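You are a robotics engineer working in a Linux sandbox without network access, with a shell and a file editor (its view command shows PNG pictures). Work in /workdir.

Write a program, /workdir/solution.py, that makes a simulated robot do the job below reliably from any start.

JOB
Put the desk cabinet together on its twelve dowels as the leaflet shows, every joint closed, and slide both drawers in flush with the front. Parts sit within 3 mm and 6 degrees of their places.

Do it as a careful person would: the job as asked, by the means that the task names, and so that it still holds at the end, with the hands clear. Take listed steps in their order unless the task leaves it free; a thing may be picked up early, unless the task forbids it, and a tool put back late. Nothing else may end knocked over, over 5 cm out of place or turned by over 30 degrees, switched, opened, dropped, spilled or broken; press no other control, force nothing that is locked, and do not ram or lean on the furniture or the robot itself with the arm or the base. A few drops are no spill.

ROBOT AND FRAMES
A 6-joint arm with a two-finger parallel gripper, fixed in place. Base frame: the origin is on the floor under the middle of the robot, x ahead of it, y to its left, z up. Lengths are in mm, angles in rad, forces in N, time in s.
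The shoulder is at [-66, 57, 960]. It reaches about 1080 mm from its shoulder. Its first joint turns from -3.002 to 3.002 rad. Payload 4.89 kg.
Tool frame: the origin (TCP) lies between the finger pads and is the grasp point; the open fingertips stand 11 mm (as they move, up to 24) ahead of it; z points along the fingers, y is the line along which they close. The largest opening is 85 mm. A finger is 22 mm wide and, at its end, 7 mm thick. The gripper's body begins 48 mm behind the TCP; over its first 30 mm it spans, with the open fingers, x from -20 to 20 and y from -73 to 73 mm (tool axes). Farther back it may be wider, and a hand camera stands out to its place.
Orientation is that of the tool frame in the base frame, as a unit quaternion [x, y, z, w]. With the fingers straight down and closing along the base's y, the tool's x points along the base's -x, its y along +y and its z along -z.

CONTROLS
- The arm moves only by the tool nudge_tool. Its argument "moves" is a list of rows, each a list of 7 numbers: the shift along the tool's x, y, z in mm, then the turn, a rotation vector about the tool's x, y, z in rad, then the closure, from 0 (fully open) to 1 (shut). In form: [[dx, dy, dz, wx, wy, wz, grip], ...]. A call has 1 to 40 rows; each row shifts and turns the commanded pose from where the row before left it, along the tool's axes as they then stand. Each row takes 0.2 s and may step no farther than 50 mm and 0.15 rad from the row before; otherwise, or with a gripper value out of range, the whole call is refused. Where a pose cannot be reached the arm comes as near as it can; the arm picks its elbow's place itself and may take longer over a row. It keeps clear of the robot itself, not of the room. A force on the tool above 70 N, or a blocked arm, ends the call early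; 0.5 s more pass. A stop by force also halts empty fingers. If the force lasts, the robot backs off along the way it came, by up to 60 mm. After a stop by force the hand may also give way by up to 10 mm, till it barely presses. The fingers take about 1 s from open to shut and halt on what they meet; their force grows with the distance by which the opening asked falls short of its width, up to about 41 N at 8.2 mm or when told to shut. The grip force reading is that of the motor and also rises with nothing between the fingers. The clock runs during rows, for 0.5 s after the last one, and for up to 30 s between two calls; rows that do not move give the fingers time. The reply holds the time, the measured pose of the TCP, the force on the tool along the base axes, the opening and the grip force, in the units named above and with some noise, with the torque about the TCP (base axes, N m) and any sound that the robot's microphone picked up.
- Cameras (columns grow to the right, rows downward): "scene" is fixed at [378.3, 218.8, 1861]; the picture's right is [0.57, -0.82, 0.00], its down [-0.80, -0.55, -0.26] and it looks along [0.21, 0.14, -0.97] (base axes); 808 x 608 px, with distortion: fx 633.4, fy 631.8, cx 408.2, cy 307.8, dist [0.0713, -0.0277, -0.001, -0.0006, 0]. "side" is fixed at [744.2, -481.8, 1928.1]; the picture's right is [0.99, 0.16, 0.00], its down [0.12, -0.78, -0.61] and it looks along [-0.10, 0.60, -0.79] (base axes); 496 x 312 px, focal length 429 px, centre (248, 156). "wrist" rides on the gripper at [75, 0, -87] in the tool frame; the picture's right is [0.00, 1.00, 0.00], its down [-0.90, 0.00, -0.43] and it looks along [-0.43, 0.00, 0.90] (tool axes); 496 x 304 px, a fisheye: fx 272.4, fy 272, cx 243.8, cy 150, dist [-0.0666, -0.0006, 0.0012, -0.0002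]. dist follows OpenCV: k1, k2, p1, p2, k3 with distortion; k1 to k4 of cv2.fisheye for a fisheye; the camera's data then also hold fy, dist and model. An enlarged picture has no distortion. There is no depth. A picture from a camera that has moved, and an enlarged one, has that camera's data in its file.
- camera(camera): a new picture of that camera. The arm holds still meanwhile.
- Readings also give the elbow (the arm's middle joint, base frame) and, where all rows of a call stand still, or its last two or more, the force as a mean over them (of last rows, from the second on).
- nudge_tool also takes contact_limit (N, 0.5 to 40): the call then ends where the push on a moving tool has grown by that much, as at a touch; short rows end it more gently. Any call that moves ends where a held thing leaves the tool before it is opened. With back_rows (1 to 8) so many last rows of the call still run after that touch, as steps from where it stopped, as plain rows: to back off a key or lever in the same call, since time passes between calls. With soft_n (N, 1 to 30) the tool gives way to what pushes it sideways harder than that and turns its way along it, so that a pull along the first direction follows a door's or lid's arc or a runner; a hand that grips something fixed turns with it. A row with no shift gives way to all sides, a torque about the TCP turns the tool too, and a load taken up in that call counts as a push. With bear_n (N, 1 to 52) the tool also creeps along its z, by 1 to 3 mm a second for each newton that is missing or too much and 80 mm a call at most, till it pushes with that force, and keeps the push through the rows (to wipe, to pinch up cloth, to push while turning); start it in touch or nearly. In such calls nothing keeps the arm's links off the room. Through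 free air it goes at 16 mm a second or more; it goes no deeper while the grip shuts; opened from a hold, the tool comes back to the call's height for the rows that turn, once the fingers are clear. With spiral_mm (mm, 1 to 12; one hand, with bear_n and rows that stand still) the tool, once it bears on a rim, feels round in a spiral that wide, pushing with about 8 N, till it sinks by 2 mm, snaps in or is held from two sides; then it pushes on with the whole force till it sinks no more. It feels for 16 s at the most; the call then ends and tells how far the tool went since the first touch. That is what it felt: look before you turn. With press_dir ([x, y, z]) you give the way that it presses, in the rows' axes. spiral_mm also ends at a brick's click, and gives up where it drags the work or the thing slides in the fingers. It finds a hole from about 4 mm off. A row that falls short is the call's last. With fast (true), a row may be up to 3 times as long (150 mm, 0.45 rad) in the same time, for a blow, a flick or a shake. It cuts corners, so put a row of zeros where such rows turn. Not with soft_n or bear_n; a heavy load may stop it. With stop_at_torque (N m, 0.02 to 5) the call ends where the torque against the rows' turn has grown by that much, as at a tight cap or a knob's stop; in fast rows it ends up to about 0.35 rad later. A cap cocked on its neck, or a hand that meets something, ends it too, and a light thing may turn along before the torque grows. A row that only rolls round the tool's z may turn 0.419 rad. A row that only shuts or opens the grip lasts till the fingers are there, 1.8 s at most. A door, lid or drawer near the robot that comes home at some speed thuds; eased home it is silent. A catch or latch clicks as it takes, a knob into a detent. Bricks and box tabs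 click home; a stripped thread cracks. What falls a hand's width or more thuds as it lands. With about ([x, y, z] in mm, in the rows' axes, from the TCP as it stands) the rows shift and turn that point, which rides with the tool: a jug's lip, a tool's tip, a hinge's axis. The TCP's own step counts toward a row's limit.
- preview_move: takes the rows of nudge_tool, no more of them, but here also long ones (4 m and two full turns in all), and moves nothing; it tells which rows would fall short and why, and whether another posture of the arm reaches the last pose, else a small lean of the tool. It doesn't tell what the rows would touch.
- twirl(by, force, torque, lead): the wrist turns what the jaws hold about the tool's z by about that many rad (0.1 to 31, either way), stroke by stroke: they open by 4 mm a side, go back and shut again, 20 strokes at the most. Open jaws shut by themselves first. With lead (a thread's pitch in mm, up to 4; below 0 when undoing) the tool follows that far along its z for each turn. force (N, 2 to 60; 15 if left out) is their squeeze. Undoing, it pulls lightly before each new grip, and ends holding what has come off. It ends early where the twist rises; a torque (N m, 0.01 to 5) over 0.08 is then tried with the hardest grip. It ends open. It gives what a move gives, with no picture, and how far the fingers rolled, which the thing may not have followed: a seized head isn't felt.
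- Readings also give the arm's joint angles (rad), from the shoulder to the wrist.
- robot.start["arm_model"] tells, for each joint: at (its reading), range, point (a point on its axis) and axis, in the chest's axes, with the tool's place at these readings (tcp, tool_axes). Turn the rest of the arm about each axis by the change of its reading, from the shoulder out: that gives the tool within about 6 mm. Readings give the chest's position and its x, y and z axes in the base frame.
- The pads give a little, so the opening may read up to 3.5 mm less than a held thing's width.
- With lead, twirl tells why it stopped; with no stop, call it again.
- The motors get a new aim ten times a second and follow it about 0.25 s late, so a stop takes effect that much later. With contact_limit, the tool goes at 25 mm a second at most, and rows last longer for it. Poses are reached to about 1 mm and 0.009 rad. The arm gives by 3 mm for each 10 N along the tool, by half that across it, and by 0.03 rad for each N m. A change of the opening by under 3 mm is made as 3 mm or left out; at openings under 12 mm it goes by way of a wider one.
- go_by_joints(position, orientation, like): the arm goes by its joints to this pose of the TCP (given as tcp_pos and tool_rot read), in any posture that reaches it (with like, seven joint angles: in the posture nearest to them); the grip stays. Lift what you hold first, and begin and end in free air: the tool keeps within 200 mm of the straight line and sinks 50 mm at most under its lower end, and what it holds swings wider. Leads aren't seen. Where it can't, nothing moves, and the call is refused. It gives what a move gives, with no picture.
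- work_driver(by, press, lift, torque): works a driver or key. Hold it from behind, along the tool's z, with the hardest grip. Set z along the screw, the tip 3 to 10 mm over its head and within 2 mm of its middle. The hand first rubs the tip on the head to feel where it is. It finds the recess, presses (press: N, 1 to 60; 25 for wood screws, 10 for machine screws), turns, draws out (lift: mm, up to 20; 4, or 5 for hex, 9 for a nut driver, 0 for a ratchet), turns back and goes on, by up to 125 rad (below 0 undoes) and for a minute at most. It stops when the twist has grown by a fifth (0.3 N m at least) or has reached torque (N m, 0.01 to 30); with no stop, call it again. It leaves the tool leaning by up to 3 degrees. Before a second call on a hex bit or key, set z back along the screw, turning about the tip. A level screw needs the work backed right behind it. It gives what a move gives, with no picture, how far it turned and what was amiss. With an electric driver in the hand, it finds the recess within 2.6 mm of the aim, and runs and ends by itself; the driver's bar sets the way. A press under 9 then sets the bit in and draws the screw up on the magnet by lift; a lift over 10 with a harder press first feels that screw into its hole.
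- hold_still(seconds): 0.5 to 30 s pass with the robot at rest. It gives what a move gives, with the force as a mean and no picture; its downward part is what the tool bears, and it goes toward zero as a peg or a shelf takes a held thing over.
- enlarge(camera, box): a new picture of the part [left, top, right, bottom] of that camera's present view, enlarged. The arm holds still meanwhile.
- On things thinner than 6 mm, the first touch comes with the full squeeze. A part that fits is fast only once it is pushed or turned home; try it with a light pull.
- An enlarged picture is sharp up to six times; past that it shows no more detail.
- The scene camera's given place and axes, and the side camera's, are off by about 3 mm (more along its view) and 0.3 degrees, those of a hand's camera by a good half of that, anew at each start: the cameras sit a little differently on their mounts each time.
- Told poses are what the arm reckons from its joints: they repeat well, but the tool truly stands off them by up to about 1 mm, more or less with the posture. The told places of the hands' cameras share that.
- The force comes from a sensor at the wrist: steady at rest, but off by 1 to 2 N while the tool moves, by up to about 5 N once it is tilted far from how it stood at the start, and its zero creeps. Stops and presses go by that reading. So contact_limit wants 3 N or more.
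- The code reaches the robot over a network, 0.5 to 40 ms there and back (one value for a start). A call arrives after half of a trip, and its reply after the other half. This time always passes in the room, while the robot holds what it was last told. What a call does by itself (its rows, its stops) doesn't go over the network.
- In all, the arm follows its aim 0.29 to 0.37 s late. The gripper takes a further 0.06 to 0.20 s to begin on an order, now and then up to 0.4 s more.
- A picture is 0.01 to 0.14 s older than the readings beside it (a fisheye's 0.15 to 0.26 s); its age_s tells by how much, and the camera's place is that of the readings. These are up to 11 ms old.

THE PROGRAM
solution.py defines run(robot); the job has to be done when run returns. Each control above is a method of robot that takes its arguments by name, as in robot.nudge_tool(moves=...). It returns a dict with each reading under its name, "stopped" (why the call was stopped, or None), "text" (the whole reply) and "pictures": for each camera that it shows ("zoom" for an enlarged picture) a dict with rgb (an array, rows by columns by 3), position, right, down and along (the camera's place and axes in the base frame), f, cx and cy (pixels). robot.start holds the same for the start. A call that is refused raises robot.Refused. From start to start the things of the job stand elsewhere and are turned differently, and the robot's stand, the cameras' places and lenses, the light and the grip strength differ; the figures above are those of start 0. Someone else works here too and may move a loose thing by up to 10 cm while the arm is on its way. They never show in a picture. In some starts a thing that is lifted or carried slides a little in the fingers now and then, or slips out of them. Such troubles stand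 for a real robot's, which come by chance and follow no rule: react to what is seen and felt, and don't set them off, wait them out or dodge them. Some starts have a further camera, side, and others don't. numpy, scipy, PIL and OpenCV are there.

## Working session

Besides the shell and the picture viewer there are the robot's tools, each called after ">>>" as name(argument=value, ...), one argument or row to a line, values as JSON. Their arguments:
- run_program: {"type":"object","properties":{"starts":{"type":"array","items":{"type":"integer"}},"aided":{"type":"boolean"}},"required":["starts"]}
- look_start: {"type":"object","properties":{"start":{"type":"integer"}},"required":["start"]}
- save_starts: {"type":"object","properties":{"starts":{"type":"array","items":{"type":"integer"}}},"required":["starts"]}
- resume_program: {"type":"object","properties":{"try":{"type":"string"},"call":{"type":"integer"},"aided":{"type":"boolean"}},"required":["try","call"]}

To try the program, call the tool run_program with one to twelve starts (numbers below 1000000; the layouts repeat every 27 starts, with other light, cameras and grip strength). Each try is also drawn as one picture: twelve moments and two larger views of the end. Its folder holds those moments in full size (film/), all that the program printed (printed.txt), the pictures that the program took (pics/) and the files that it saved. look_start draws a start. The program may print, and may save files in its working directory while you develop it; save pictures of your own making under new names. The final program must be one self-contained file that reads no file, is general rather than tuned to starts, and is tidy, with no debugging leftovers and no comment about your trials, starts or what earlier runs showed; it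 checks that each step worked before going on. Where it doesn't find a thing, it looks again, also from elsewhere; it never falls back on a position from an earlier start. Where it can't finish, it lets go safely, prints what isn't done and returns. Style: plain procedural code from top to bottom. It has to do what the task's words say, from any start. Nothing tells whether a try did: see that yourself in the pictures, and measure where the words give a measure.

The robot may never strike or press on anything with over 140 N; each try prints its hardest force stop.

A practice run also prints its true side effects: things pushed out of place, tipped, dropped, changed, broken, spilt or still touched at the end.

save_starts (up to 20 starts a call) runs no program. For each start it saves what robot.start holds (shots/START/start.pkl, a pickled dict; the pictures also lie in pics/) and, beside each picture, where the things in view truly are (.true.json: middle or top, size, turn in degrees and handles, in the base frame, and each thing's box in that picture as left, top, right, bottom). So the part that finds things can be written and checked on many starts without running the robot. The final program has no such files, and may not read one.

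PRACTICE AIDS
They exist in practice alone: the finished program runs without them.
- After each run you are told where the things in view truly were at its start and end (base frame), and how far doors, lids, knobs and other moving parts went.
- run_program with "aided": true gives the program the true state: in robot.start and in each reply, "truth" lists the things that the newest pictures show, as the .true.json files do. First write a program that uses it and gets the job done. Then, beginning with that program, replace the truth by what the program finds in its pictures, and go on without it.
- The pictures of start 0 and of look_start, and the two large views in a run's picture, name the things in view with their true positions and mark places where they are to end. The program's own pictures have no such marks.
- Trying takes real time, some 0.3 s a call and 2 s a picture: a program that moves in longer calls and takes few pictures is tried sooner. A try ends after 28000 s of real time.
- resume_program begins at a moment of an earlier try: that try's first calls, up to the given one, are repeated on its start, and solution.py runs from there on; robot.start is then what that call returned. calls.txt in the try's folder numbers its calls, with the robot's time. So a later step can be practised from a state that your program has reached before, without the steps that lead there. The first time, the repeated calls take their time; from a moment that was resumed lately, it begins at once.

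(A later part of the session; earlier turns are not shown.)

```bash
cd /workdir && cat dev/c_motion.py dev/d_world.py
```

```text
# ---------------------------------------------------------------- the arm

S = {}          # the robot, its last readings, the commanded pose, the calibration and the things on the desk
FULL_OPENING = 85.3
SHUT = -1.0     # an opening that stands for the hardest grip
ROLL_LIMIT = 3.0


class Trouble(Exception):
    """A step did not work out; its text tells what was seen or felt."""


def learn_arm(start):
    model = start["arm_model"]
    point, axis = np.array(model["point"]) + start["chest position"], np.array(model["axis"])
    tcp = np.array(model["tcp"]) + start["chest position"]
    side = axis[1]
    offset = (point[6] - point[5]) @ -axis[5]
    wrist = point[5] - axis[5] * offset
    links = [np.linalg.norm(np.cross(point[b] - point[a], side)) for a, b in ((1, 3), (3, 4))]
    S.update(shoulder=point[0], upper=links[0], fore=links[1], sideways=(wrist - point[0]) @ side, wrist=offset,
             hand=np.linalg.norm(tcp - wrist), reach=sum(links) - 3)


def posture(T):
    """The arm's coordinates for a tool pose: swing, the wrist's place in the arm's plane (out, up), pitch, lean, roll."""
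    z = T[:3, 2]
    W = T[:3, 3] - S["hand"] * z - S["shoulder"]
    swing = math.atan2(W[1], W[0]) - math.asin(min(1.0, S["sideways"] / math.hypot(W[0], W[1])))
    out, side = np.array([math.cos(swing), math.sin(swing), 0]), np.array([-math.sin(swing), math.cos(swing), 0])
    e = unit(np.cross(z, side))
    V = W - S["wrist"] * e
    return np.array([swing, V @ out, V[2], math.atan2(e[2], e @ out), math.asin(z @ side),
                     math.atan2(np.cross(T[:3, 0], e) @ z, -e @ T[:3, 0])])


def tool_at(q):
    out, side = np.array([math.cos(q[0]), math.sin(q[0]), 0]), np.array([-math.sin(q[0]), math.cos(q[0]), 0])
    e = math.cos(q[3]) * out + math.sin(q[3]) * np.array(UP)
    z = math.sin(q[4]) * side + math.cos(q[4]) * np.cross(side, e)
    x = -math.cos(q[5]) * e - math.sin(q[5]) * np.cross(z, e)
    p = S["shoulder"] + q[1] * out + [0, 0, q[2]] + S["sideways"] * side + S["wrist"] * e + S["hand"] * z
    return pose(p, R=np.stack([x, np.cross(z, x), z], 1))


def reachable(T, spare=0.0):
    q = posture(T)
    return 250 < math.hypot(q[1], q[2]) < S["reach"] - spare and abs(q[5]) < ROLL_LIMIT - spare / 200 and abs(q[4]) < 1.15


def outward(p):
    return unit((np.asarray(p) - S["shoulder"]) * [1, 1, 0])


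def distance(p):
    return float(np.linalg.norm((np.asarray(p) - S["shoulder"])[:2]))


def bearing(p):
    return math.atan2(*outward(p)[1::-1])


def pointing_down(p, yaw, lean=0.0):
    """The tool at p with its camera on the side opposite to yaw; lean tips the fingers towards yaw."""
    return pose(p, yaw) @ pose(R=np.diag([-1.0, 1.0, -1.0])) @ step([0, 0, 0, 0, -lean, 0])


def raised(T, by):
    return shift(z=by) @ T


def fingertip(opening):
    return math.sqrt(57 ** 2 - (opening / 2 - 6) ** 2) - 33


def hand_boxes(opening):
    tip, w = fingertip(opening), opening / 2
    boxes = [((-19, -42, -98), (19, 42, -48)), ((-38, -38, -190), (38, 38, -96)), ((-56, -18, -125), (-33, 18, -81))]
    for x, y0, y1, z0, z1 in [(11, w, w + 7, tip - 38, tip), (7.5, w, w + 13.5, tip - 41, tip - 5), (15, w, w + 33, tip - 55, tip - 37),
                              (19, min(w, 8) + w / 2, 56 + w / 2, -92, tip - 55)]:
        boxes += [((-x, y0, z0), (x, y1, z1)), ((-x, -y1, z0), (x, -y0, z1))]
    return boxes


def surface(boxes, pitch):
    points = []
    for lo, hi in boxes:
        axes = [np.linspace(a, b, int(math.ceil((b - a) / pitch)) + 1) for a, b in zip(lo, hi)]
        grid = np.stack(np.meshgrid(*axes, indexing="ij"), -1).reshape(-1, 3)
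        points.append(grid[((grid == lo) | (grid == hi)).any(1)])
    return np.concatenate(points)


def gap(points, bodies, radius=0.0):
    """The least distance between the points (or balls) and the bodies."""
    least = 1e3
    low, high = points.min(0), points.max(0)
    for T, lo, hi in bodies:
        middle, half = (lo + hi) / 2, (hi - lo) / 2
        centre = at(T, middle)
        if np.linalg.norm(np.maximum(0, np.maximum(low - centre, centre - high))) - np.linalg.norm(half) - np.max(radius) < min(least, 40):
            d = np.abs((points - centre) @ T[:3, :3]) - half
            least = min(least, (np.linalg.norm(np.maximum(d, 0), axis=1) + np.minimum(d.max(1), 0) - radius).min())
    return least


def arm_balls(T):
    q = posture(T)
    out, side = np.array([math.cos(q[0]), math.sin(q[0]), 0]), np.array([-math.sin(q[0]), math.cos(q[0]), 0])
    far = min(math.hypot(q[1], q[2]), S["reach"])
    rise = math.atan2(q[2], q[1]) + math.acos(np.clip((far ** 2 + S["upper"] ** 2 - S["fore"] ** 2) / (2 * far * S["upper"]), -1, 1))
    elbow = S["shoulder"] + S["upper"] * (math.cos(rise) * out + math.sin(rise) * np.array(UP))
    V = S["shoulder"] + q[1] * out + [0, 0, q[2]]
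    W = T[:3, 3] - S["hand"] * T[:3, 2]
    chain = [elbow, V, V - 25 * side, V + S["sideways"] * side, W, W + 60 * T[:3, 2]]
    return np.concatenate([np.linspace(a, b, 8) for a, b in zip(chain, chain[1:])])


@functools.cache
def skin(opening):
    """Points on the hand and its camera."""
    boxes = hand_boxes(opening)
    return np.concatenate([surface(boxes[3:7], 4), surface(boxes[:3] + boxes[7:] + [((36, -18, -130), (99, 18, -81))], 9)])


def hand_gap(T, opening, bodies):
    """How far the hand and the wrist keep from the bodies."""
    return min(gap(at(T, skin(round(opening))), bodies), gap(arm_balls(T), bodies, 62.0))


def note(reply):
    S.update(reply=reply, tool=pose(reply["tcp_pos"], R=Rotation.from_quat(reply["tool_rot"]).as_matrix()),
             force=np.array(reply["contact_force"], float), opening=reply["gripper_width"])
    return reply


def rows_along(poses, stride):
    """Rows from the commanded pose through the poses. Each is rounded as the arm would, and the next makes up for it."""
    rows, here = [], S["aim"]
    closure = 1.0 if S["grip"] == SHUT else round(1 - S["grip"] / FULL_OPENING, 3)
    for goal in poses:
        origin, change = here, inv(here) @ goal
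        turn = turn_of(change)
        n = max(1, math.ceil(max(np.linalg.norm(change[:3, 3]) / stride, np.linalg.norm(turn) / (0.003 * stride)) - 0.02))
        for k in range(1, n + 1):
            part = inv(here) @ origin @ step(np.r_[change[:3, 3], turn] * k / n)
            row = np.r_[np.round(part[:3, 3], 1), np.round(turn_of(part), 4)]
            here = here @ step(row)
            rows.append(([float(v) for v in row] + [closure], here))
    return rows


def move(poses, stride=45.0, rest=0, **options):
    """Moves through the poses by at most stride mm a row, then rests for some rows. Tells whether it got there.

    Only a move with options may be stopped on the way; any other stop is trouble."""
    rows = rows_along(poses, stride)
    rows += [([0.0] * 6 + rows[-1][0][6:], rows[-1][1])] * rest
    for first in range(0, len(rows), 40):
        batch = rows[first:first + 40]
        reply = note(S["robot"].nudge_tool(moves=[row for row, _ in batch], **options))
        S["aim"] = batch[-1][1]
        dbg_move(reply, options) #dbg
        if reply["stopped"] or "bear_n" in options or "out of reach" in reply["text"]:
            S.update(aim=S["tool"], adrift=True)
        if reply["stopped"] and (not options or "left the tool" in reply["stopped"]):
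            raise Trouble("the arm " + reply["stopped"])
        if reply["stopped"]:
            return False
    return True


def touch(goal, limit=4.0, stride=2.5):
    """Goes slowly and straight towards the goal until the tool meets something. Tells whether it did."""
    start = S["aim"][:3, 3]
    if move([goal], stride, contact_limit=limit):
        return False
    way = unit(goal[:3, 3] - start)
    S["aim"] = pose(start + way * ((S["tool"][:3, 3] - start) @ way), R=goal[:3, :3])
    return True


def press(force, floor, stride=11.0):
    """Pushes straight down with up to that force until the tool is at the height floor, then eases off.

    The arm gives way under the load, outwards and by pitching; the aim leads by as much."""
    start, tare, aside = S["aim"], S["force"], np.zeros(3)
    out = outward(start[:3, 3])
    for _ in range(10):
        push, level = S["force"] - tare, S["tool"][2, 3]
        load = max(0.0, level - S["aim"][2, 3] + min(0.5 * (force - push[2]), stride))
        aside += 0.1 * push * [1, 1, 0]
        lead = Rotation.from_rotvec(0.0009 * load * np.cross(UP, out)).as_matrix()
        move([pose(np.r_[start[:2, 3], level - load] + aside - 0.13 * load * out, R=lead @ start[:3, :3])], stride / 4, rest=2)
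        dbg("       press", round(S["tool"][2, 3] - floor, 2), S["force"] - tare) #dbg
        if S["tool"][2, 3] < floor or (S["force"][2] - tare[2] > force - 4 and level - S["tool"][2, 3] < 0.2):
            break
    move([raised(start, S["tool"][2, 3] - start[2, 3])], 10)


def set_grip(opening, rest=0):
    S["grip"] = opening
    move([S["aim"]], rest=rest)


def anchor(T):
    """Commands the pose outright, so that the commanded pose is known again after a stop. T is where the tool is, in free air."""
    try:
        note(S["robot"].go_by_joints(position=[float(v) for v in T[:3, 3]], like=S["reply"]["joint angles"],
                                     orientation=[float(v) for v in Rotation.from_matrix(T[:3, :3]).as_quat()]))
        S.update(aim=T, adrift=False)
    except S["robot"].Refused:
        dbg("anchor refused") #dbg
        S["aim"] = S["tool"]


def within_reach(q):
    q = q.copy()
    q[1] = min(q[1], math.sqrt((S["reach"] - 0.5) ** 2 - q[2] ** 2))
    return q


def route(start, goal, height, radius):
    """Poses from start to goal: up to the height, round within the radius, and down. Gives the three legs."""
    ends = [posture(start), posture(goal)]
    near = abs(ends[0][0] - ends[1][0]) < 0.12 and abs(ends[0][5] - ends[1][5]) < 0.5
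    stations = []
    for T, q in zip((start, goal), ends):
        above = within_reach(q + [0, 0, max(0.0, height - T[2, 3]), 0, 0, 0])
        inward = 0.0 if near else max(0.0, distance(tool_at(above)[:3, 3]) - radius)
        stations.append([q, above, above - [0, inward, 0, 0, 0, 0]])
    stations = stations[0] + stations[1][::-1]
    legs = []
    for k, (a, b) in enumerate(zip(stations, stations[1:])):
        n = math.ceil(np.max(np.abs(b - a) / [0.045, 40, 40, 0.09, 0.09, 0.125]) - 0.02)
        legs.append([])
        for i in range(1, n + 1):
            q = a + (b - a) * i / n
            if k in (0, 4):
                q[1] = max(a[1], b[1])
            if k == 2:
                q[2] += max(0.0, height - tool_at(q)[2, 3])
            legs[k].append(tool_at(within_reach(q)))
    return legs[0], legs[1] + legs[2] + legs[3], legs[4] + [goal]


# ---------------------------------------------------------------- taking pictures

def wrist_view(points):
    """An enlarged wrist picture that holds the points."""
    lens = S["lens"]
    Q = at(inv(S["tool"] @ S["eye"]), points)
    q = np.clip(Q[:, :2] / np.maximum(Q[:, 2:], 10), [-0.95, -0.95], [0.95, 0.62])
    middle, half = (q.min(0) + q.max(0)) / 2, max(0.152, (q.max(0) - q.min(0)).max() / 2 + 0.02)
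    middle[1] = np.clip(middle[1], -0.55, 0.5)
    ends = middle + [[-half, 0], [half, 0]]
    r = np.linalg.norm(ends, axis=1, keepdims=True) + 1e-9
    angle = np.arctan(r)
    uv = ends / r * angle * (1 + lens["dist"][0] * angle ** 2) * lens["f"] + [lens["cx"], lens["cy"]]
    height, width = lens["rgb"].shape[:2]
    box = np.clip([uv[0, 0], uv[:, 1].min() - 5, uv[1, 0], uv[:, 1].max() + 5], 0, [width, height] * 2)
    picture = S["robot"].enlarge(camera="wrist", box=[int(round(v)) for v in box])["pictures"]["zoom"]
    view = as_view(picture, S["mount"])
    view["tool"] = view["T"] @ inv(S["mount"]) @ inv(S["eye"])
    view["hand"] = solids(dict(boxes=hand_boxes(S["opening"])), view["tool"], 1.0)
    view["rgb"] = picture["rgb"] #dbg
    return view


def scene_view(points=None):
    """The scene camera's picture, or an enlarged part of it that holds the points."""
    if points is None:
        picture = S["robot"].camera(camera="scene")["pictures"]["scene"]
    else:
        uv = project(S["overview"], points)
        middle, half = (uv.min(0) + uv.max(0)) / 2, np.maximum((uv.max(0) - uv.min(0)) / 2 + 6, [68, 51])
        height, width = S["overview"]["img"].shape[:2]
        box = np.clip(np.r_[middle - half, middle + half], [0, 0, 20, 20], [width - 20, height - 20, width, height])
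        picture = S["robot"].enlarge(camera="scene", box=[int(v) for v in box])["pictures"]["zoom"]
    view = as_view(picture)
    view["T"] = S["scene_error"] @ view["T"]
    view["rgb"] = picture["rgb"] #dbg
    return view


def viewpoint(point, yaw, lean, far):
    """The tool pose from which the wrist camera sees the point well ahead of the fingers, from that far."""
    T = pointing_down((0, 0, 0), yaw, lean)
    T[:3, 3] = point - at(T, S["eye"][:3, 3] + far * np.array([-0.28, 0, 0.96]))
    return tool_at(within_reach(posture(T)))


# ---------------------------------------------------------------- the things on the desk
# A thing is a dict with its name, shape and pose T. One that sits in another (its host) or in the hand has its pose there as seat.

ROUGH = [5, 5, 2, 0.002, 0.002, 0.1]       # slacks for a fit: on the desk at an unknown height,
FLAT = [5, 5, 0.4, 0.002, 0.002, 0.1]      # on the measured desk,
PLAY = [1, 1, 0.3, 0.004, 0.004, 0.02]     # and in a seat


def add_thing(name, shape, host=None, seat=None):
    S["things"].append(dict(name=name, shape=shape, T=None, host=host, seat=seat))
    return S["things"][-1]


def named(name):
    return next(thing for thing in S["things"] if thing["name"] == name)


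def guests(host):
    return [thing for thing in S["things"] if thing["host"] == host["name"]]


def held():
    return next((thing for thing in S["things"] if thing["host"] == "hand"), None)


def pose_of(thing):
    if thing["host"] == "hand":
        return S["tool"] @ thing["seat"]
    if not thing["host"]:
        return thing["T"]
    T = pose_of(named(thing["host"]))
    return None if T is None else T @ thing["seat"]


def whole(host):
    """The shape of a thing together with all that sits in it."""
    seats = [guest["seat"][:3, 3] for guest in guests(host)]
    even = all(any(np.linalg.norm(p * [-1, -1, 1] - q) < 3 for q in seats) for p in seats)
    return dict(joined([(host["shape"], np.eye(4))] + [(guest["shape"], guest["seat"]) for guest in guests(host)]),
                period=host["shape"]["period"] if even else 2 * math.pi)


def bodies(but=(), grow=0.0):
    """The bodies of all things whose place is known, but for the given ones and what sits in them."""
    left_out = [thing["name"] for thing in but if thing]
    return [body for thing in S["things"] if thing["name"] not in left_out and thing["host"] not in left_out and pose_of(thing) is not None
            for body in solids(thing["shape"], pose_of(thing), grow)]


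def desk_body():
    return [(shift(z=S["desk"]), np.array([330.0, -800, -50]), np.array([1500.0, 1300, 0]))]


def extent(thing, margin=0.0):
    return corners(solids(whole(thing), pose_of(thing), margin))


def travel(goal, rest=3):
    """Goes to the goal over the top of everything on the desk, and clear of the leaflet."""
    load = held()
    leaflet = [thing for thing in S["things"] if thing["shape"] is LEAFLET and thing["T"] is not None]
    points = skin(85)[::7]
    if load:
        points = np.concatenate([points] + [at(T, surface([(lo, hi)], 25)) for T, lo, hi in solids(whole(load), load["seat"])])
    tops = [corners([body])[:, 2].max() for body in bodies([load] + leaflet)]
    hang = max(max(T[2, 3] - at(T, points)[:, 2].min() for T in (S["aim"], goal)), fingertip(0))
    height = max(tops + [S["desk"] + (75 if tops else 130)]) + hang + 18
    for extra, radius in ((0, 850), (15, 790), (40, 720)):
        up, across, down = route(S["aim"], goal, height + extra, radius)
        if all(gap(at(T, points), bodies([load])) > 12 for T in across[::2]):
            break
    if S["adrift"]:
        move([S["aim"]] + up + across, rest=1)
        anchor(S["aim"])
        up = across = []
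    move(up + across + down, rest=rest)


def park():
    """Swings the arm out of the scene camera's sight of the desk."""
    eye = S["overview"]["T"][:3, 3]
    spots = np.array([[x, y, S["desk"]] for x in range(350, 1200, 60) for y in range(-250, 950, 60) if x + 0.9 * y > 680], float)
    rays = unit(spots - eye)
    now = posture(S["aim"])
    options = []
    for swing in (-1.3, -1.0, 1.3, 1.6):
        T = tool_at(np.array([swing, 400, 290, 0, 0, now[5] if held() else 0]))
        clearance = np.linalg.norm(np.cross((arm_balls(T) - eye)[:, None], rays[None]), axis=2).min()
        options.append((min(clearance, 130) - 10 * abs(swing - now[0]), T))
    travel(max(options, key=lambda option: option[0])[1])


# ---------------------------------------------------------------- finding things

def search_desk(thing, chart, rest):
    """The best pose and its score for a thing that rests on the desk in this way, anywhere between the other things."""
    shape = dict(joined([(whole(thing), rest)]), period=whole(thing)["period"] if tilt_of(rest) < 0.1 else 2 * math.pi)
    others = bodies([thing, held()])
    found = [candidate for candidate, _ in candidates(chart, shape, bodies([thing, held()], 6), 2)]
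    fits = [fit([chart["view"]], shape, T, ROUGH, (6, 6, 0, 0, 0, 0.08), others) for T in found]
    T, score, _ = max(fits, key=lambda f: f[1])
    if shape["period"] > math.pi:
        view = scene_view(corners(solids(shape, T, 15)))
        fits = [fit([view], shape, T @ pose(yaw=yaw), ROUGH, (6, 6, 0, 0, 0, 0.05), others) for yaw in (0, math.pi)]
        T = max(fits, key=lambda f: f[1])[0]
    return pose(np.r_[T[:2, 3], S["desk"]], yaw_of(T)) @ rest, score


def survey():
    """Checks in a scene picture where the things that stand on the desk are, and searches for those that are not there."""
    park()
    S["overview"] = view = scene_view()
    S["chart"] = chart = desk_map(view, S["desk"])
    standing = [thing for thing in S["things"] if not thing["host"]]
    for thing in standing:
        if thing["T"] is not None:
            T, score = fit_along(pose(thing["T"][:3, 3]), [view], whole(thing), thing["T"], ROUGH, (4, 4, 0, 0, 0, 0.03), bodies([thing]))
            dbg("  check", thing["name"], T[:3, 3] - thing["T"][:3, 3], round(score, 2)) #dbg
            if score < 0.6:
                thing["T"] = None
    for thing in standing:
        if thing["T"] is None:
            T, score = search_desk(thing, chart, np.eye(4))
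            dbg("  found", thing["name"], T[:3, 3], round(math.degrees(yaw_of(T))), round(score, 2)) #dbg
            thing["T"] = T if score > 0.55 else None


def list_things():
    for name, shape in [("leaflet", LEAFLET), ("top", TOP), ("base", BASE), ("drawer 1", DRAWER), ("drawer 2", DRAWER), ("dowel block", HOLDER),
                        ("rack", RACK), ("upright 1", UPRIGHT), ("upright 2", UPRIGHT), ("upright 3", UPRIGHT)]:
        add_thing(name, shape)
    for k, p in enumerate(HOLDER_SEATS):
        add_thing("dowel %d" % (k + 1), DOWEL, "dowel block", pose(p))
    for k, p in enumerate(RACK_SEATS):
        add_thing("back panel %d" % (k + 1), PANEL, "rack", pose(p))


def calibrate():
    """Looks at the base from several sides and solves for the wrist camera's true mount and the desk's height."""
    base = named("base")
    rough = T = known(base)
    sights = []
    for yaw, lean, far in [(0, 0.5, 270), (1.3, 0.3, 300), (2.4, 0, 270), (0.6, 0, 300), (-1.3, 0.3, 300), (-2.6, 0, 270)]:
        travel(viewpoint(at(T, (0, 0, BASE_TOP)), bearing(T[:3, 3]) + yaw, lean, far))
        view = wrist_view(corners(solids(BASE, T, 14)))
        seen, score, matches = fit([view], BASE, T, [5, 5, 5, 0.02, 0.02, 0.1], (14, 14, 6, 0, 0, 0.03), bodies([base]))
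        dbg("cal", seen[:3, 3], turn_of(seen) * 1000, round(score, 2)) #dbg
        if score < 0.65 or np.linalg.norm(seen[:2, 3] - T[:2, 3]) > (12 if sights else 20):
            raise Trouble("the base is not where it was seen")
        sights += matches
        T = pose(seen[:3, 3], yaw_of(seen))

    def misfit(x):
        place = T @ step([x[0], x[1], x[2], 0, 0, x[3]])
        errors = [x[4:] / np.repeat([0.7, 0.0012], 3)]
        for m in sights:
            view = dict(m["view"], T=m["view"]["T"] @ step(x[4:]))
            errors.append(np.sqrt(m["vote"]) * ((project(view, at(place, m["P"])) - m["uv"]) * m["normal"]).sum(1))
        return np.concatenate(errors)

    x = optimize.least_squares(misfit, np.zeros(10), x_scale="jac").x
    if np.sqrt(np.mean(misfit(x) ** 2)) > 1.2:
        raise Trouble("the pictures of the base do not agree")
    base["T"] = T @ step([x[0], x[1], x[2], 0, 0, x[3]])
    S.update(mount=step(x[4:]), desk=base["T"][2, 3], scene_error=pose(base["T"][:3, 3] - rough[:3, 3]))
    for thing in S["things"]:
        if thing["T"] is not None and thing is not base:
            thing["T"] = S["scene_error"] @ thing["T"]
    dbg("calibrated", base["T"][:3, 3], math.degrees(yaw_of(base["T"])), x[4:7], x[7:] * 1000, "rms", np.sqrt(np.mean(misfit(x) ** 2))) #dbg


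def known(thing):
    if pose_of(thing) is None:
        raise Trouble("the %s was not found" % thing["name"])
    return pose_of(thing)


def look(thing):
    """Corrects, by a wrist picture from here, the pose of a thing that stands on the desk. Gives the picture."""
    view = wrist_view(extent(thing, 14))
    others = bodies([thing, held()]) + (solids(whole(held()), pose_of(held()), 2) if held() else [])
    score = -1.0
    for span, enough in ((None, 0.78), ((4, 4, 0, 0, 0, 0.03), 0.62), ((24, 24, 0, 0, 0, 0.2), 0.62)):
        tried = fit_along(pose(np.r_[thing["T"][:2, 3], S["desk"]]), [view], whole(thing), thing["T"], FLAT, span, others)
        dbg("  look", thing["name"], tried[0][:3, 3] - thing["T"][:3, 3], round(1000 * yaw_of(tried[0] @ inv(thing["T"]))), round(tried[1], 2)) #dbg
        if tried[1] > score + 0.04:
            T, score = tried
        if score > enough:
            break
    dbg_fit(thing["name"], view, [(whole(thing), T)], others) #dbg
    if score <= 0.62:
        raise Trouble("the %s is not where it was seen" % thing["name"])
    change = T @ inv(thing["T"])
    thing["T"] = pose(np.r_[T[:2, 3], thing["T"][2, 3]], yaw_of(change)) @ pose(R=thing["T"][:3, :3])
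    return view


def look_in_seat(thing, view, slack=PLAY, span=(2, 2, 0, 0, 0, 0.03)):
    """Corrects the pose of a thing in its host by a picture. Tells whether the picture shows it there."""
    others = bodies([thing, held()]) + (solids(whole(held()), pose_of(held()), 2) if held() else [])
    T, score, _ = fit([view], thing["shape"], pose_of(thing), slack, span, others)
    dbg("  seat", thing["name"], (inv(pose_of(thing)) @ T)[:3, 3], 1000 * turn_of(inv(pose_of(thing)) @ T), round(score, 2)) #dbg
    if score > 0.5:
        change = inv(named(thing["host"])["T"]) @ T @ inv(thing["seat"])
        for part in [thing] + [other for other in S["things"] if other.get("stands on") == thing["name"]]:
            part["seat"] = change @ part["seat"]
    return score > 0.5


def look_in_hand():
    """Corrects how the held thing sits in the fingers; it may have slid along the pads or turned between them."""
    thing = held()
    view = wrist_view(extent(thing, 8))
    pads = view["tool"] @ shift(z=12)
    T = view["tool"] @ thing["seat"]
    shape, across = (HELD_DOWEL, 0.0) if thing["shape"] is DOWEL else (whole(thing), 1.0)
    sag = 0.02 if thing["shape"] is DRAWER else 0.004
    others = bodies([thing])
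    fits = [fit_along(pads, [view], shape, T, [0.1 + 0.3 * across, 0.3, 0.4, sag, 0.01, 0.004], None, others)]
    if fits[0][1] < 0.85:
        fits.append(fit_along(pads, [view], shape, T, [0.1 + 2 * across, 0.3, 2, sag, 0.05, 0.004], (6 * across, 0, 9, 0, 0.25, 0), others))
    seen, score = fits[-1] if fits[-1][1] > fits[0][1] + 0.1 else fits[0]
    dbg("  in hand", thing["name"], (inv(pads) @ seen @ inv(T) @ pads)[:3, 3], 1000 * turn_of(inv(pads) @ seen @ inv(T) @ pads), [round(f[1], 2) for f in fits]) #dbg
    dbg_fit("held " + thing["name"], view, [(shape, seen)], others) #dbg
    if score > 0.45:
        thing["seat"] = inv(view["tool"]) @ seen


def begin(robot):
    S.clear()
    S.update(robot=robot, things=[], desk=DESK_HEIGHT, mount=np.eye(4), scene_error=np.eye(4), grip=FULL_OPENING, adrift=True)
    note(robot.start)
    learn_arm(robot.start)
    pictures = robot.start["pictures"]
    S.update(aim=S["tool"], lens=pictures["wrist"], eye=inv(S["tool"]) @ as_view(pictures["wrist"])["T"], overview=as_view(pictures["scene"]))
    list_things()
```

```bash
cd /workdir && cat dev/e_task.py
```

```text
# ---------------------------------------------------------------- choosing a grip
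# A grip has the tool's pose in the thing's frame while it is held (hold) and as the fingers close (take).

STANDOFF = 55.0
LEAST_ROOM = 2.5


def grips_of(shape, nudged=False):
    found = []
    for point, axis, width, cost in shape["holds"]:
        down = np.array([1.0, 0, 0] if axis[2] else [0, 0, -1.0])
        for y in (np.array(axis, float), -np.array(axis, float)):
            for angle in np.arange(36) * math.pi / 18:
                z = math.cos(angle) * down + math.sin(angle) * np.cross(y, down)
                hold = pose(point - z * fingertip(width), R=np.stack([np.cross(y, z), y, z], 1))
                for turn in shape.get("nudges", []) if nudged else [(0, 0, 0)]:
                    found.append(dict(hold=hold, take=pose(point) @ step([0, 0, 0, *turn]) @ inv(pose(point)) @ hold, width=width,
                                      open=82 if nudged else width + 17, nudged=nudged, cost=cost + 4 * np.linalg.norm(turn)))
    return found


def strain(tools):
    """How awkward these tool poses are: a lean costs most, a camera on the side away from the robot a little."""
    lean = np.arccos(np.clip(-tools[..., 2, 2], -1, 1))
    return np.where(lean < 1.1, 3 * lean ** 2 + 0.15 * (1 + (tools[..., :3, 0] * outward(tools[..., :3, 3])).sum(-1)), np.inf)


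def room(thing, T, grip, way, taking):
    """How much room the hand has to take the thing from T or to leave it there; way moves it from there into free air."""
    tool = T @ grip["take" if taking else "hold"]
    path = [tool, tool @ shift(z=-STANDOFF / 2), tool @ shift(z=-STANDOFF)]
    if not all(reachable(P, 4) for P in (tool, path[-1], way @ tool)):
        return -1.0
    others, own = bodies([thing]) + desk_body(), solids(whole(thing), T)
    tests = [(P, grip["open"], own) for P in path] + [(way @ tool, grip["width"], [])]
    tests.append((tool, grip["width"] + 8, [] if taking and grip["nudged"] else own))
    least = 1e3
    for P, opening, itself in tests:
        least = min(least, hand_gap(P, opening, others), 2 * hand_gap(P, opening, itself))
        if least < LEAST_ROOM:
            break
    return least


def plan(thing, goals, way, grips=None):
    """The best grip with which the thing can be taken from where it is to one of the goals, or None."""
    grips = grips_of(thing["shape"]) if grips is None else grips
    if not grips:
        return None
    T = known(thing)
    costs = np.array([grip["cost"] for grip in grips]) + strain(T @ np.array([grip["take"] for grip in grips]))
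    costs = costs[:, None] + 1.5 * strain(np.array(goals)[None] @ np.array([grip["hold"] for grip in grips])[:, None])
    best, lowest, rooms, tried = None, np.inf, {}, 0
    for i, j in zip(*np.unravel_index(np.argsort(costs, axis=None), costs.shape)):
        if costs[i, j] >= lowest or tried > 12:
            break
        if i not in rooms:
            rooms[i] = room(thing, T, grips[i], shift(z=25), True)
        if rooms[i] >= LEAST_ROOM:
            least = min(rooms[i], room(thing, goals[j], grips[i], way, False))
            tried += best is not None
            if least >= LEAST_ROOM and costs[i, j] + 0.12 * max(0, 7 - least) < lowest:
                best, lowest = dict(grips[i], goal=j, room=least), costs[i, j] + 0.12 * max(0, 7 - least)
    return best


def clearance_map(taken, desk_only=True):
    """A function that tells how far points lie, seen from above, from the bodies and from the desk's edge."""
    chart = S["chart"]
    free = ~covered(chart, taken) & (ndimage.binary_erosion(chart["desk"], iterations=6) | (not desk_only))
    far = cv2.distanceTransform(free.astype(np.uint8), cv2.DIST_L2, 5) * CELL

    def clearance(points):
        cells = np.clip(cells_of(chart, points), 0, np.array(far.shape[::-1]) - 1)
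        return far[cells[..., 1], cells[..., 0]]
    return clearance


def drawer_lane(T, bays=BAY_X):
    """The room in front of the cabinet that a drawer needs on its way in."""
    return [(T, np.array([x - 48.0, -222, 0]), np.array([x + 48.0, FRONT_Y, 100])) for x in bays]


def free_spots(thing, rest):
    """Poses on the desk in which the thing, resting in this way, has room round it, the nearest first."""
    now = pose_of(thing)
    clearance = clearance_map(bodies([thing]) + drawer_lane(known(named("base"))))
    box = corners(solids(whole(thing), rest))
    footprint = surface([(box.min(0) * [1, 1, 0], box.max(0) * [1, 1, 0] + UP)], 20)[::2]
    places = np.array([(x, y, S["desk"]) for x in range(200, 1000, 20) for y in range(-500, 900, 20) if 480 < distance((x, y, 0)) < 880])
    spots = []
    for turn in np.arange(-5, 7) * math.pi / 6:
        yaw = yaw_of(now @ inv(rest)) + turn
        least = clearance(places[:, None] + at(pose(yaw=yaw), footprint)).min(1)
        costs = np.linalg.norm(places - now[:3, 3], axis=1) + 30 * abs(turn) + 4 * np.maximum(0, 45 - least)
        spots += [(cost, p, yaw) for cost, p in zip(costs[least > 15], places[least > 15])]
    return [pose(p, yaw) @ rest for _, p, yaw in sorted(spots, key=lambda spot: spot[0])[:400]]


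def plan_move(thing, rest, will_do):
    """A grip and a free spot to which the thing can be moved, such that will_do() holds with it there."""
    now = dict(thing)
    spots = free_spots(thing, rest)
    for nudged in (False, True):
        grips = [(grip["cost"] + strain(known(thing) @ grip["take"]), grip) for grip in grips_of(thing["shape"], nudged)]
        grips = (grip for cost, grip in sorted(grips, key=lambda pair: pair[0]) if cost < np.inf)
        grips = list(itertools.islice((grip for grip in grips if room(thing, known(thing), grip, shift(z=25), True) >= LEAST_ROOM), 16))
        for spot in (spots[:10] + spots[10::10]) if grips else []:
            thing.update(host=None, T=spot)
            fine = will_do()
            thing.update(now)
            grip = plan(thing, [spot], shift(z=25), grips) if fine else None
            if grip:
                return grip, spot
    raise Trouble("no way was found to take the %s" % thing["name"])


# ---------------------------------------------------------------- taking and leaving things

def pick(thing, grip, lift=25):
    """Looks at the thing from close by and takes it. Gives False if it lies so differently that the grip will not do."""
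    dbg("pick", thing["name"], "lean %.0f" % math.degrees(math.pi - tilt_of(known(thing) @ grip["take"])), "room %.1f" % grip["room"], grip["hold"][:3, 3], grip["nudged"]) #dbg
    S["grip"] = grip["open"]
    travel(known(thing) @ grip["take"] @ shift(z=-STANDOFF))
    view = look(named(thing["host"]) if thing["host"] else thing)
    if thing["host"] and not look_in_seat(thing, view, [0.5, 0.5, 0.2, 0.004, 0.004, 0.004] if thing["shape"] is DOWEL else PLAY, None):
        name = thing["host"]
        thing.update(host=None, T=None)
        raise Trouble("the %s is not in the %s" % (thing["name"], name))
    tool = pose_of(thing) @ grip["take"]
    if np.linalg.norm((tool @ shift(z=-STANDOFF) - S["aim"])[:3, 3]) > 12 or room(thing, pose_of(thing), grip, shift(z=lift), True) < 1:
        return False
    move([tool @ shift(z=-STANDOFF + 10), tool @ shift(z=-30)], 25)
    if touch(tool, 5, 5):
        raise Trouble("the fingers met something on their way to the %s" % thing["name"])
    set_grip(SHUT, 1)
    dbg("  gripped", S["opening"], S["force"]) #dbg
    if not max(1.0, grip["width"] - 4) < S["opening"] < grip["width"] + (12 if grip["nudged"] else 2.5):
        set_grip(grip["open"])
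        raise Trouble("the fingers closed to %.1f mm at the %s" % (S["opening"], thing["name"]))
    off = inv(tool) @ S["tool"]
    thing.update(host="hand", seat=inv(grip["hold"] @ step([off[0, 3], 0, off[2, 3], 0, turn_of(off)[1], 0])), grip=grip)
    if lift:
        move([raised(tool, lift)], 9)
    return True


def tool_for(T):
    """The tool pose that puts the held thing at T."""
    return T @ inv(held()["seat"])


def let_go(host, T):
    """Opens the fingers and backs off; the thing that they held stays at T, in that host or on the desk."""
    thing = held()
    set_grip(thing["grip"]["open"], 1)
    thing.update(host=host and host["name"], T=T, seat=inv(host["T"]) @ T if host else None)
    move([S["aim"] @ shift(z=-32)], 16)


def set_down(T):
    travel(tool_for(raised(T, 25)))
    look_in_hand()
    move([tool_for(raised(T, 8))], 20)
    touch(tool_for(raised(T, -8)), 3.5, 2)
    let_go(None, T)


def move_thing(thing, rest, will_do):
    """Sets the thing down at a free spot where will_do() holds."""
    survey()
    for _ in range(3):
        grip, spot = plan_move(thing, rest, will_do)
        dbg("move", thing["name"], "from", pose_of(thing)[:3, 3], "to", spot[:3, 3], round(math.degrees(yaw_of(spot @ inv(pose_of(thing)))))) #dbg
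        if pick(thing, grip):
            return set_down(spot)
    raise Trouble("the %s could not be moved" % thing["name"])


def take(thing, goals, way):
    """Picks the thing up with a grip that suits one of the goals. One that is out of reach is fetched first."""
    for _ in range(6):
        grip = plan(thing, goals, way)
        if grip is None and thing["host"] == "rack":
            move_thing(named("rack"), np.eye(4), lambda: all(plan(panel, goals, way) for panel in guests(named("rack"))))
        elif grip is None:
            move_thing(thing, np.eye(4), lambda: plan(thing, goals, way))
        elif pick(thing, grip):
            return
    raise Trouble("the %s could not be taken" % thing["name"])


def best_goal(goals, way):
    """Which of the goals suits the held thing as it sits in the fingers."""
    thing = held()
    grip = dict(thing["grip"], hold=inv(thing["seat"]))
    for k in np.argsort(strain(np.array(goals) @ grip["hold"])):
        if strain(goals[k] @ grip["hold"]) < np.inf and room(thing, goals[k], grip, way, False) > 0:
            return k
    raise Trouble("the %s cannot be put in as it sits in the fingers" % thing["name"])


def lower_in(T, depth, force):
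    """Lowers the held thing by that depth into its place at T, feeling for the way in. Gives what it still lacks."""
    tool = tool_for(T)
    move([raised(tool, depth + 2)], 10)
    for _ in range(3):
        touch(raised(tool, -1.5), 5, 2)
        lack = S["tool"][2, 3] - tool[2, 3]
        dbg("  lowered", round(lack, 1), S["tool"][:2, 3] - tool[:2, 3]) #dbg
        if lack < depth - 3:
            break
        move([S["aim"]], rest=3, bear_n=10, spiral_mm=3, press_dir=[float(v) for v in -S["aim"][2, :3]])
        tool = pose(np.r_[S["tool"][:2, 3], tool[2, 3]], R=tool[:3, :3])
        S["aim"] = raised(tool, S["tool"][2, 3] - tool[2, 3])
    if 1 < S["tool"][2, 3] - tool[2, 3] < depth - 3:
        press(force, tool[2, 3], 5)
    return S["tool"][2, 3] - tool[2, 3]


def push_home(point, above, force):
    """Presses with shut fingers on what stands about that far above the point. Gives how far above the point it ends."""
    options = []
    for lean in (0, 0.1, 0.2, 0.3, 0.45):
        for yaw in [yaw_of(S["aim"]) + math.pi] * (lean == 0) + [bearing(point) + turn for turn in (0, -0.8, 0.8)]:
            tool = pointing_down(point, yaw, lean) @ shift(-11 if lean else 0, 0, -fingertip(0))
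            if reachable(raised(tool, above + 20), 4):
                options.append(tool)
    tool = next((T for T in options if hand_gap(raised(T, above + 8), 0, bodies()) > 3), None)
    if tool is None:
        raise Trouble("the hand finds no room to press")
    high = raised(tool, above + 12)
    if np.linalg.norm((high - S["aim"])[:3, 3]) < 45 and np.linalg.norm(turn_of(inv(high) @ S["aim"])) < 0.5:
        move([high], 20)
    else:
        travel(high, 0)
    if S["grip"] != SHUT:
        set_grip(SHUT)
    move([raised(tool, above + 4)], 10)
    if not touch(raised(tool, -4), 4, 2):
        return S["tool"][2, 3] - tool[2, 3]
    dbg("  touch", round(S["tool"][2, 3] - tool[2, 3], 2)) #dbg
    press(force, tool[2, 3] - 0.2)
    left = S["tool"][2, 3] - tool[2, 3]
    dbg("  pressed", round(left, 2)) #dbg
    move([raised(tool, left + 12)], 15)
    return left
```

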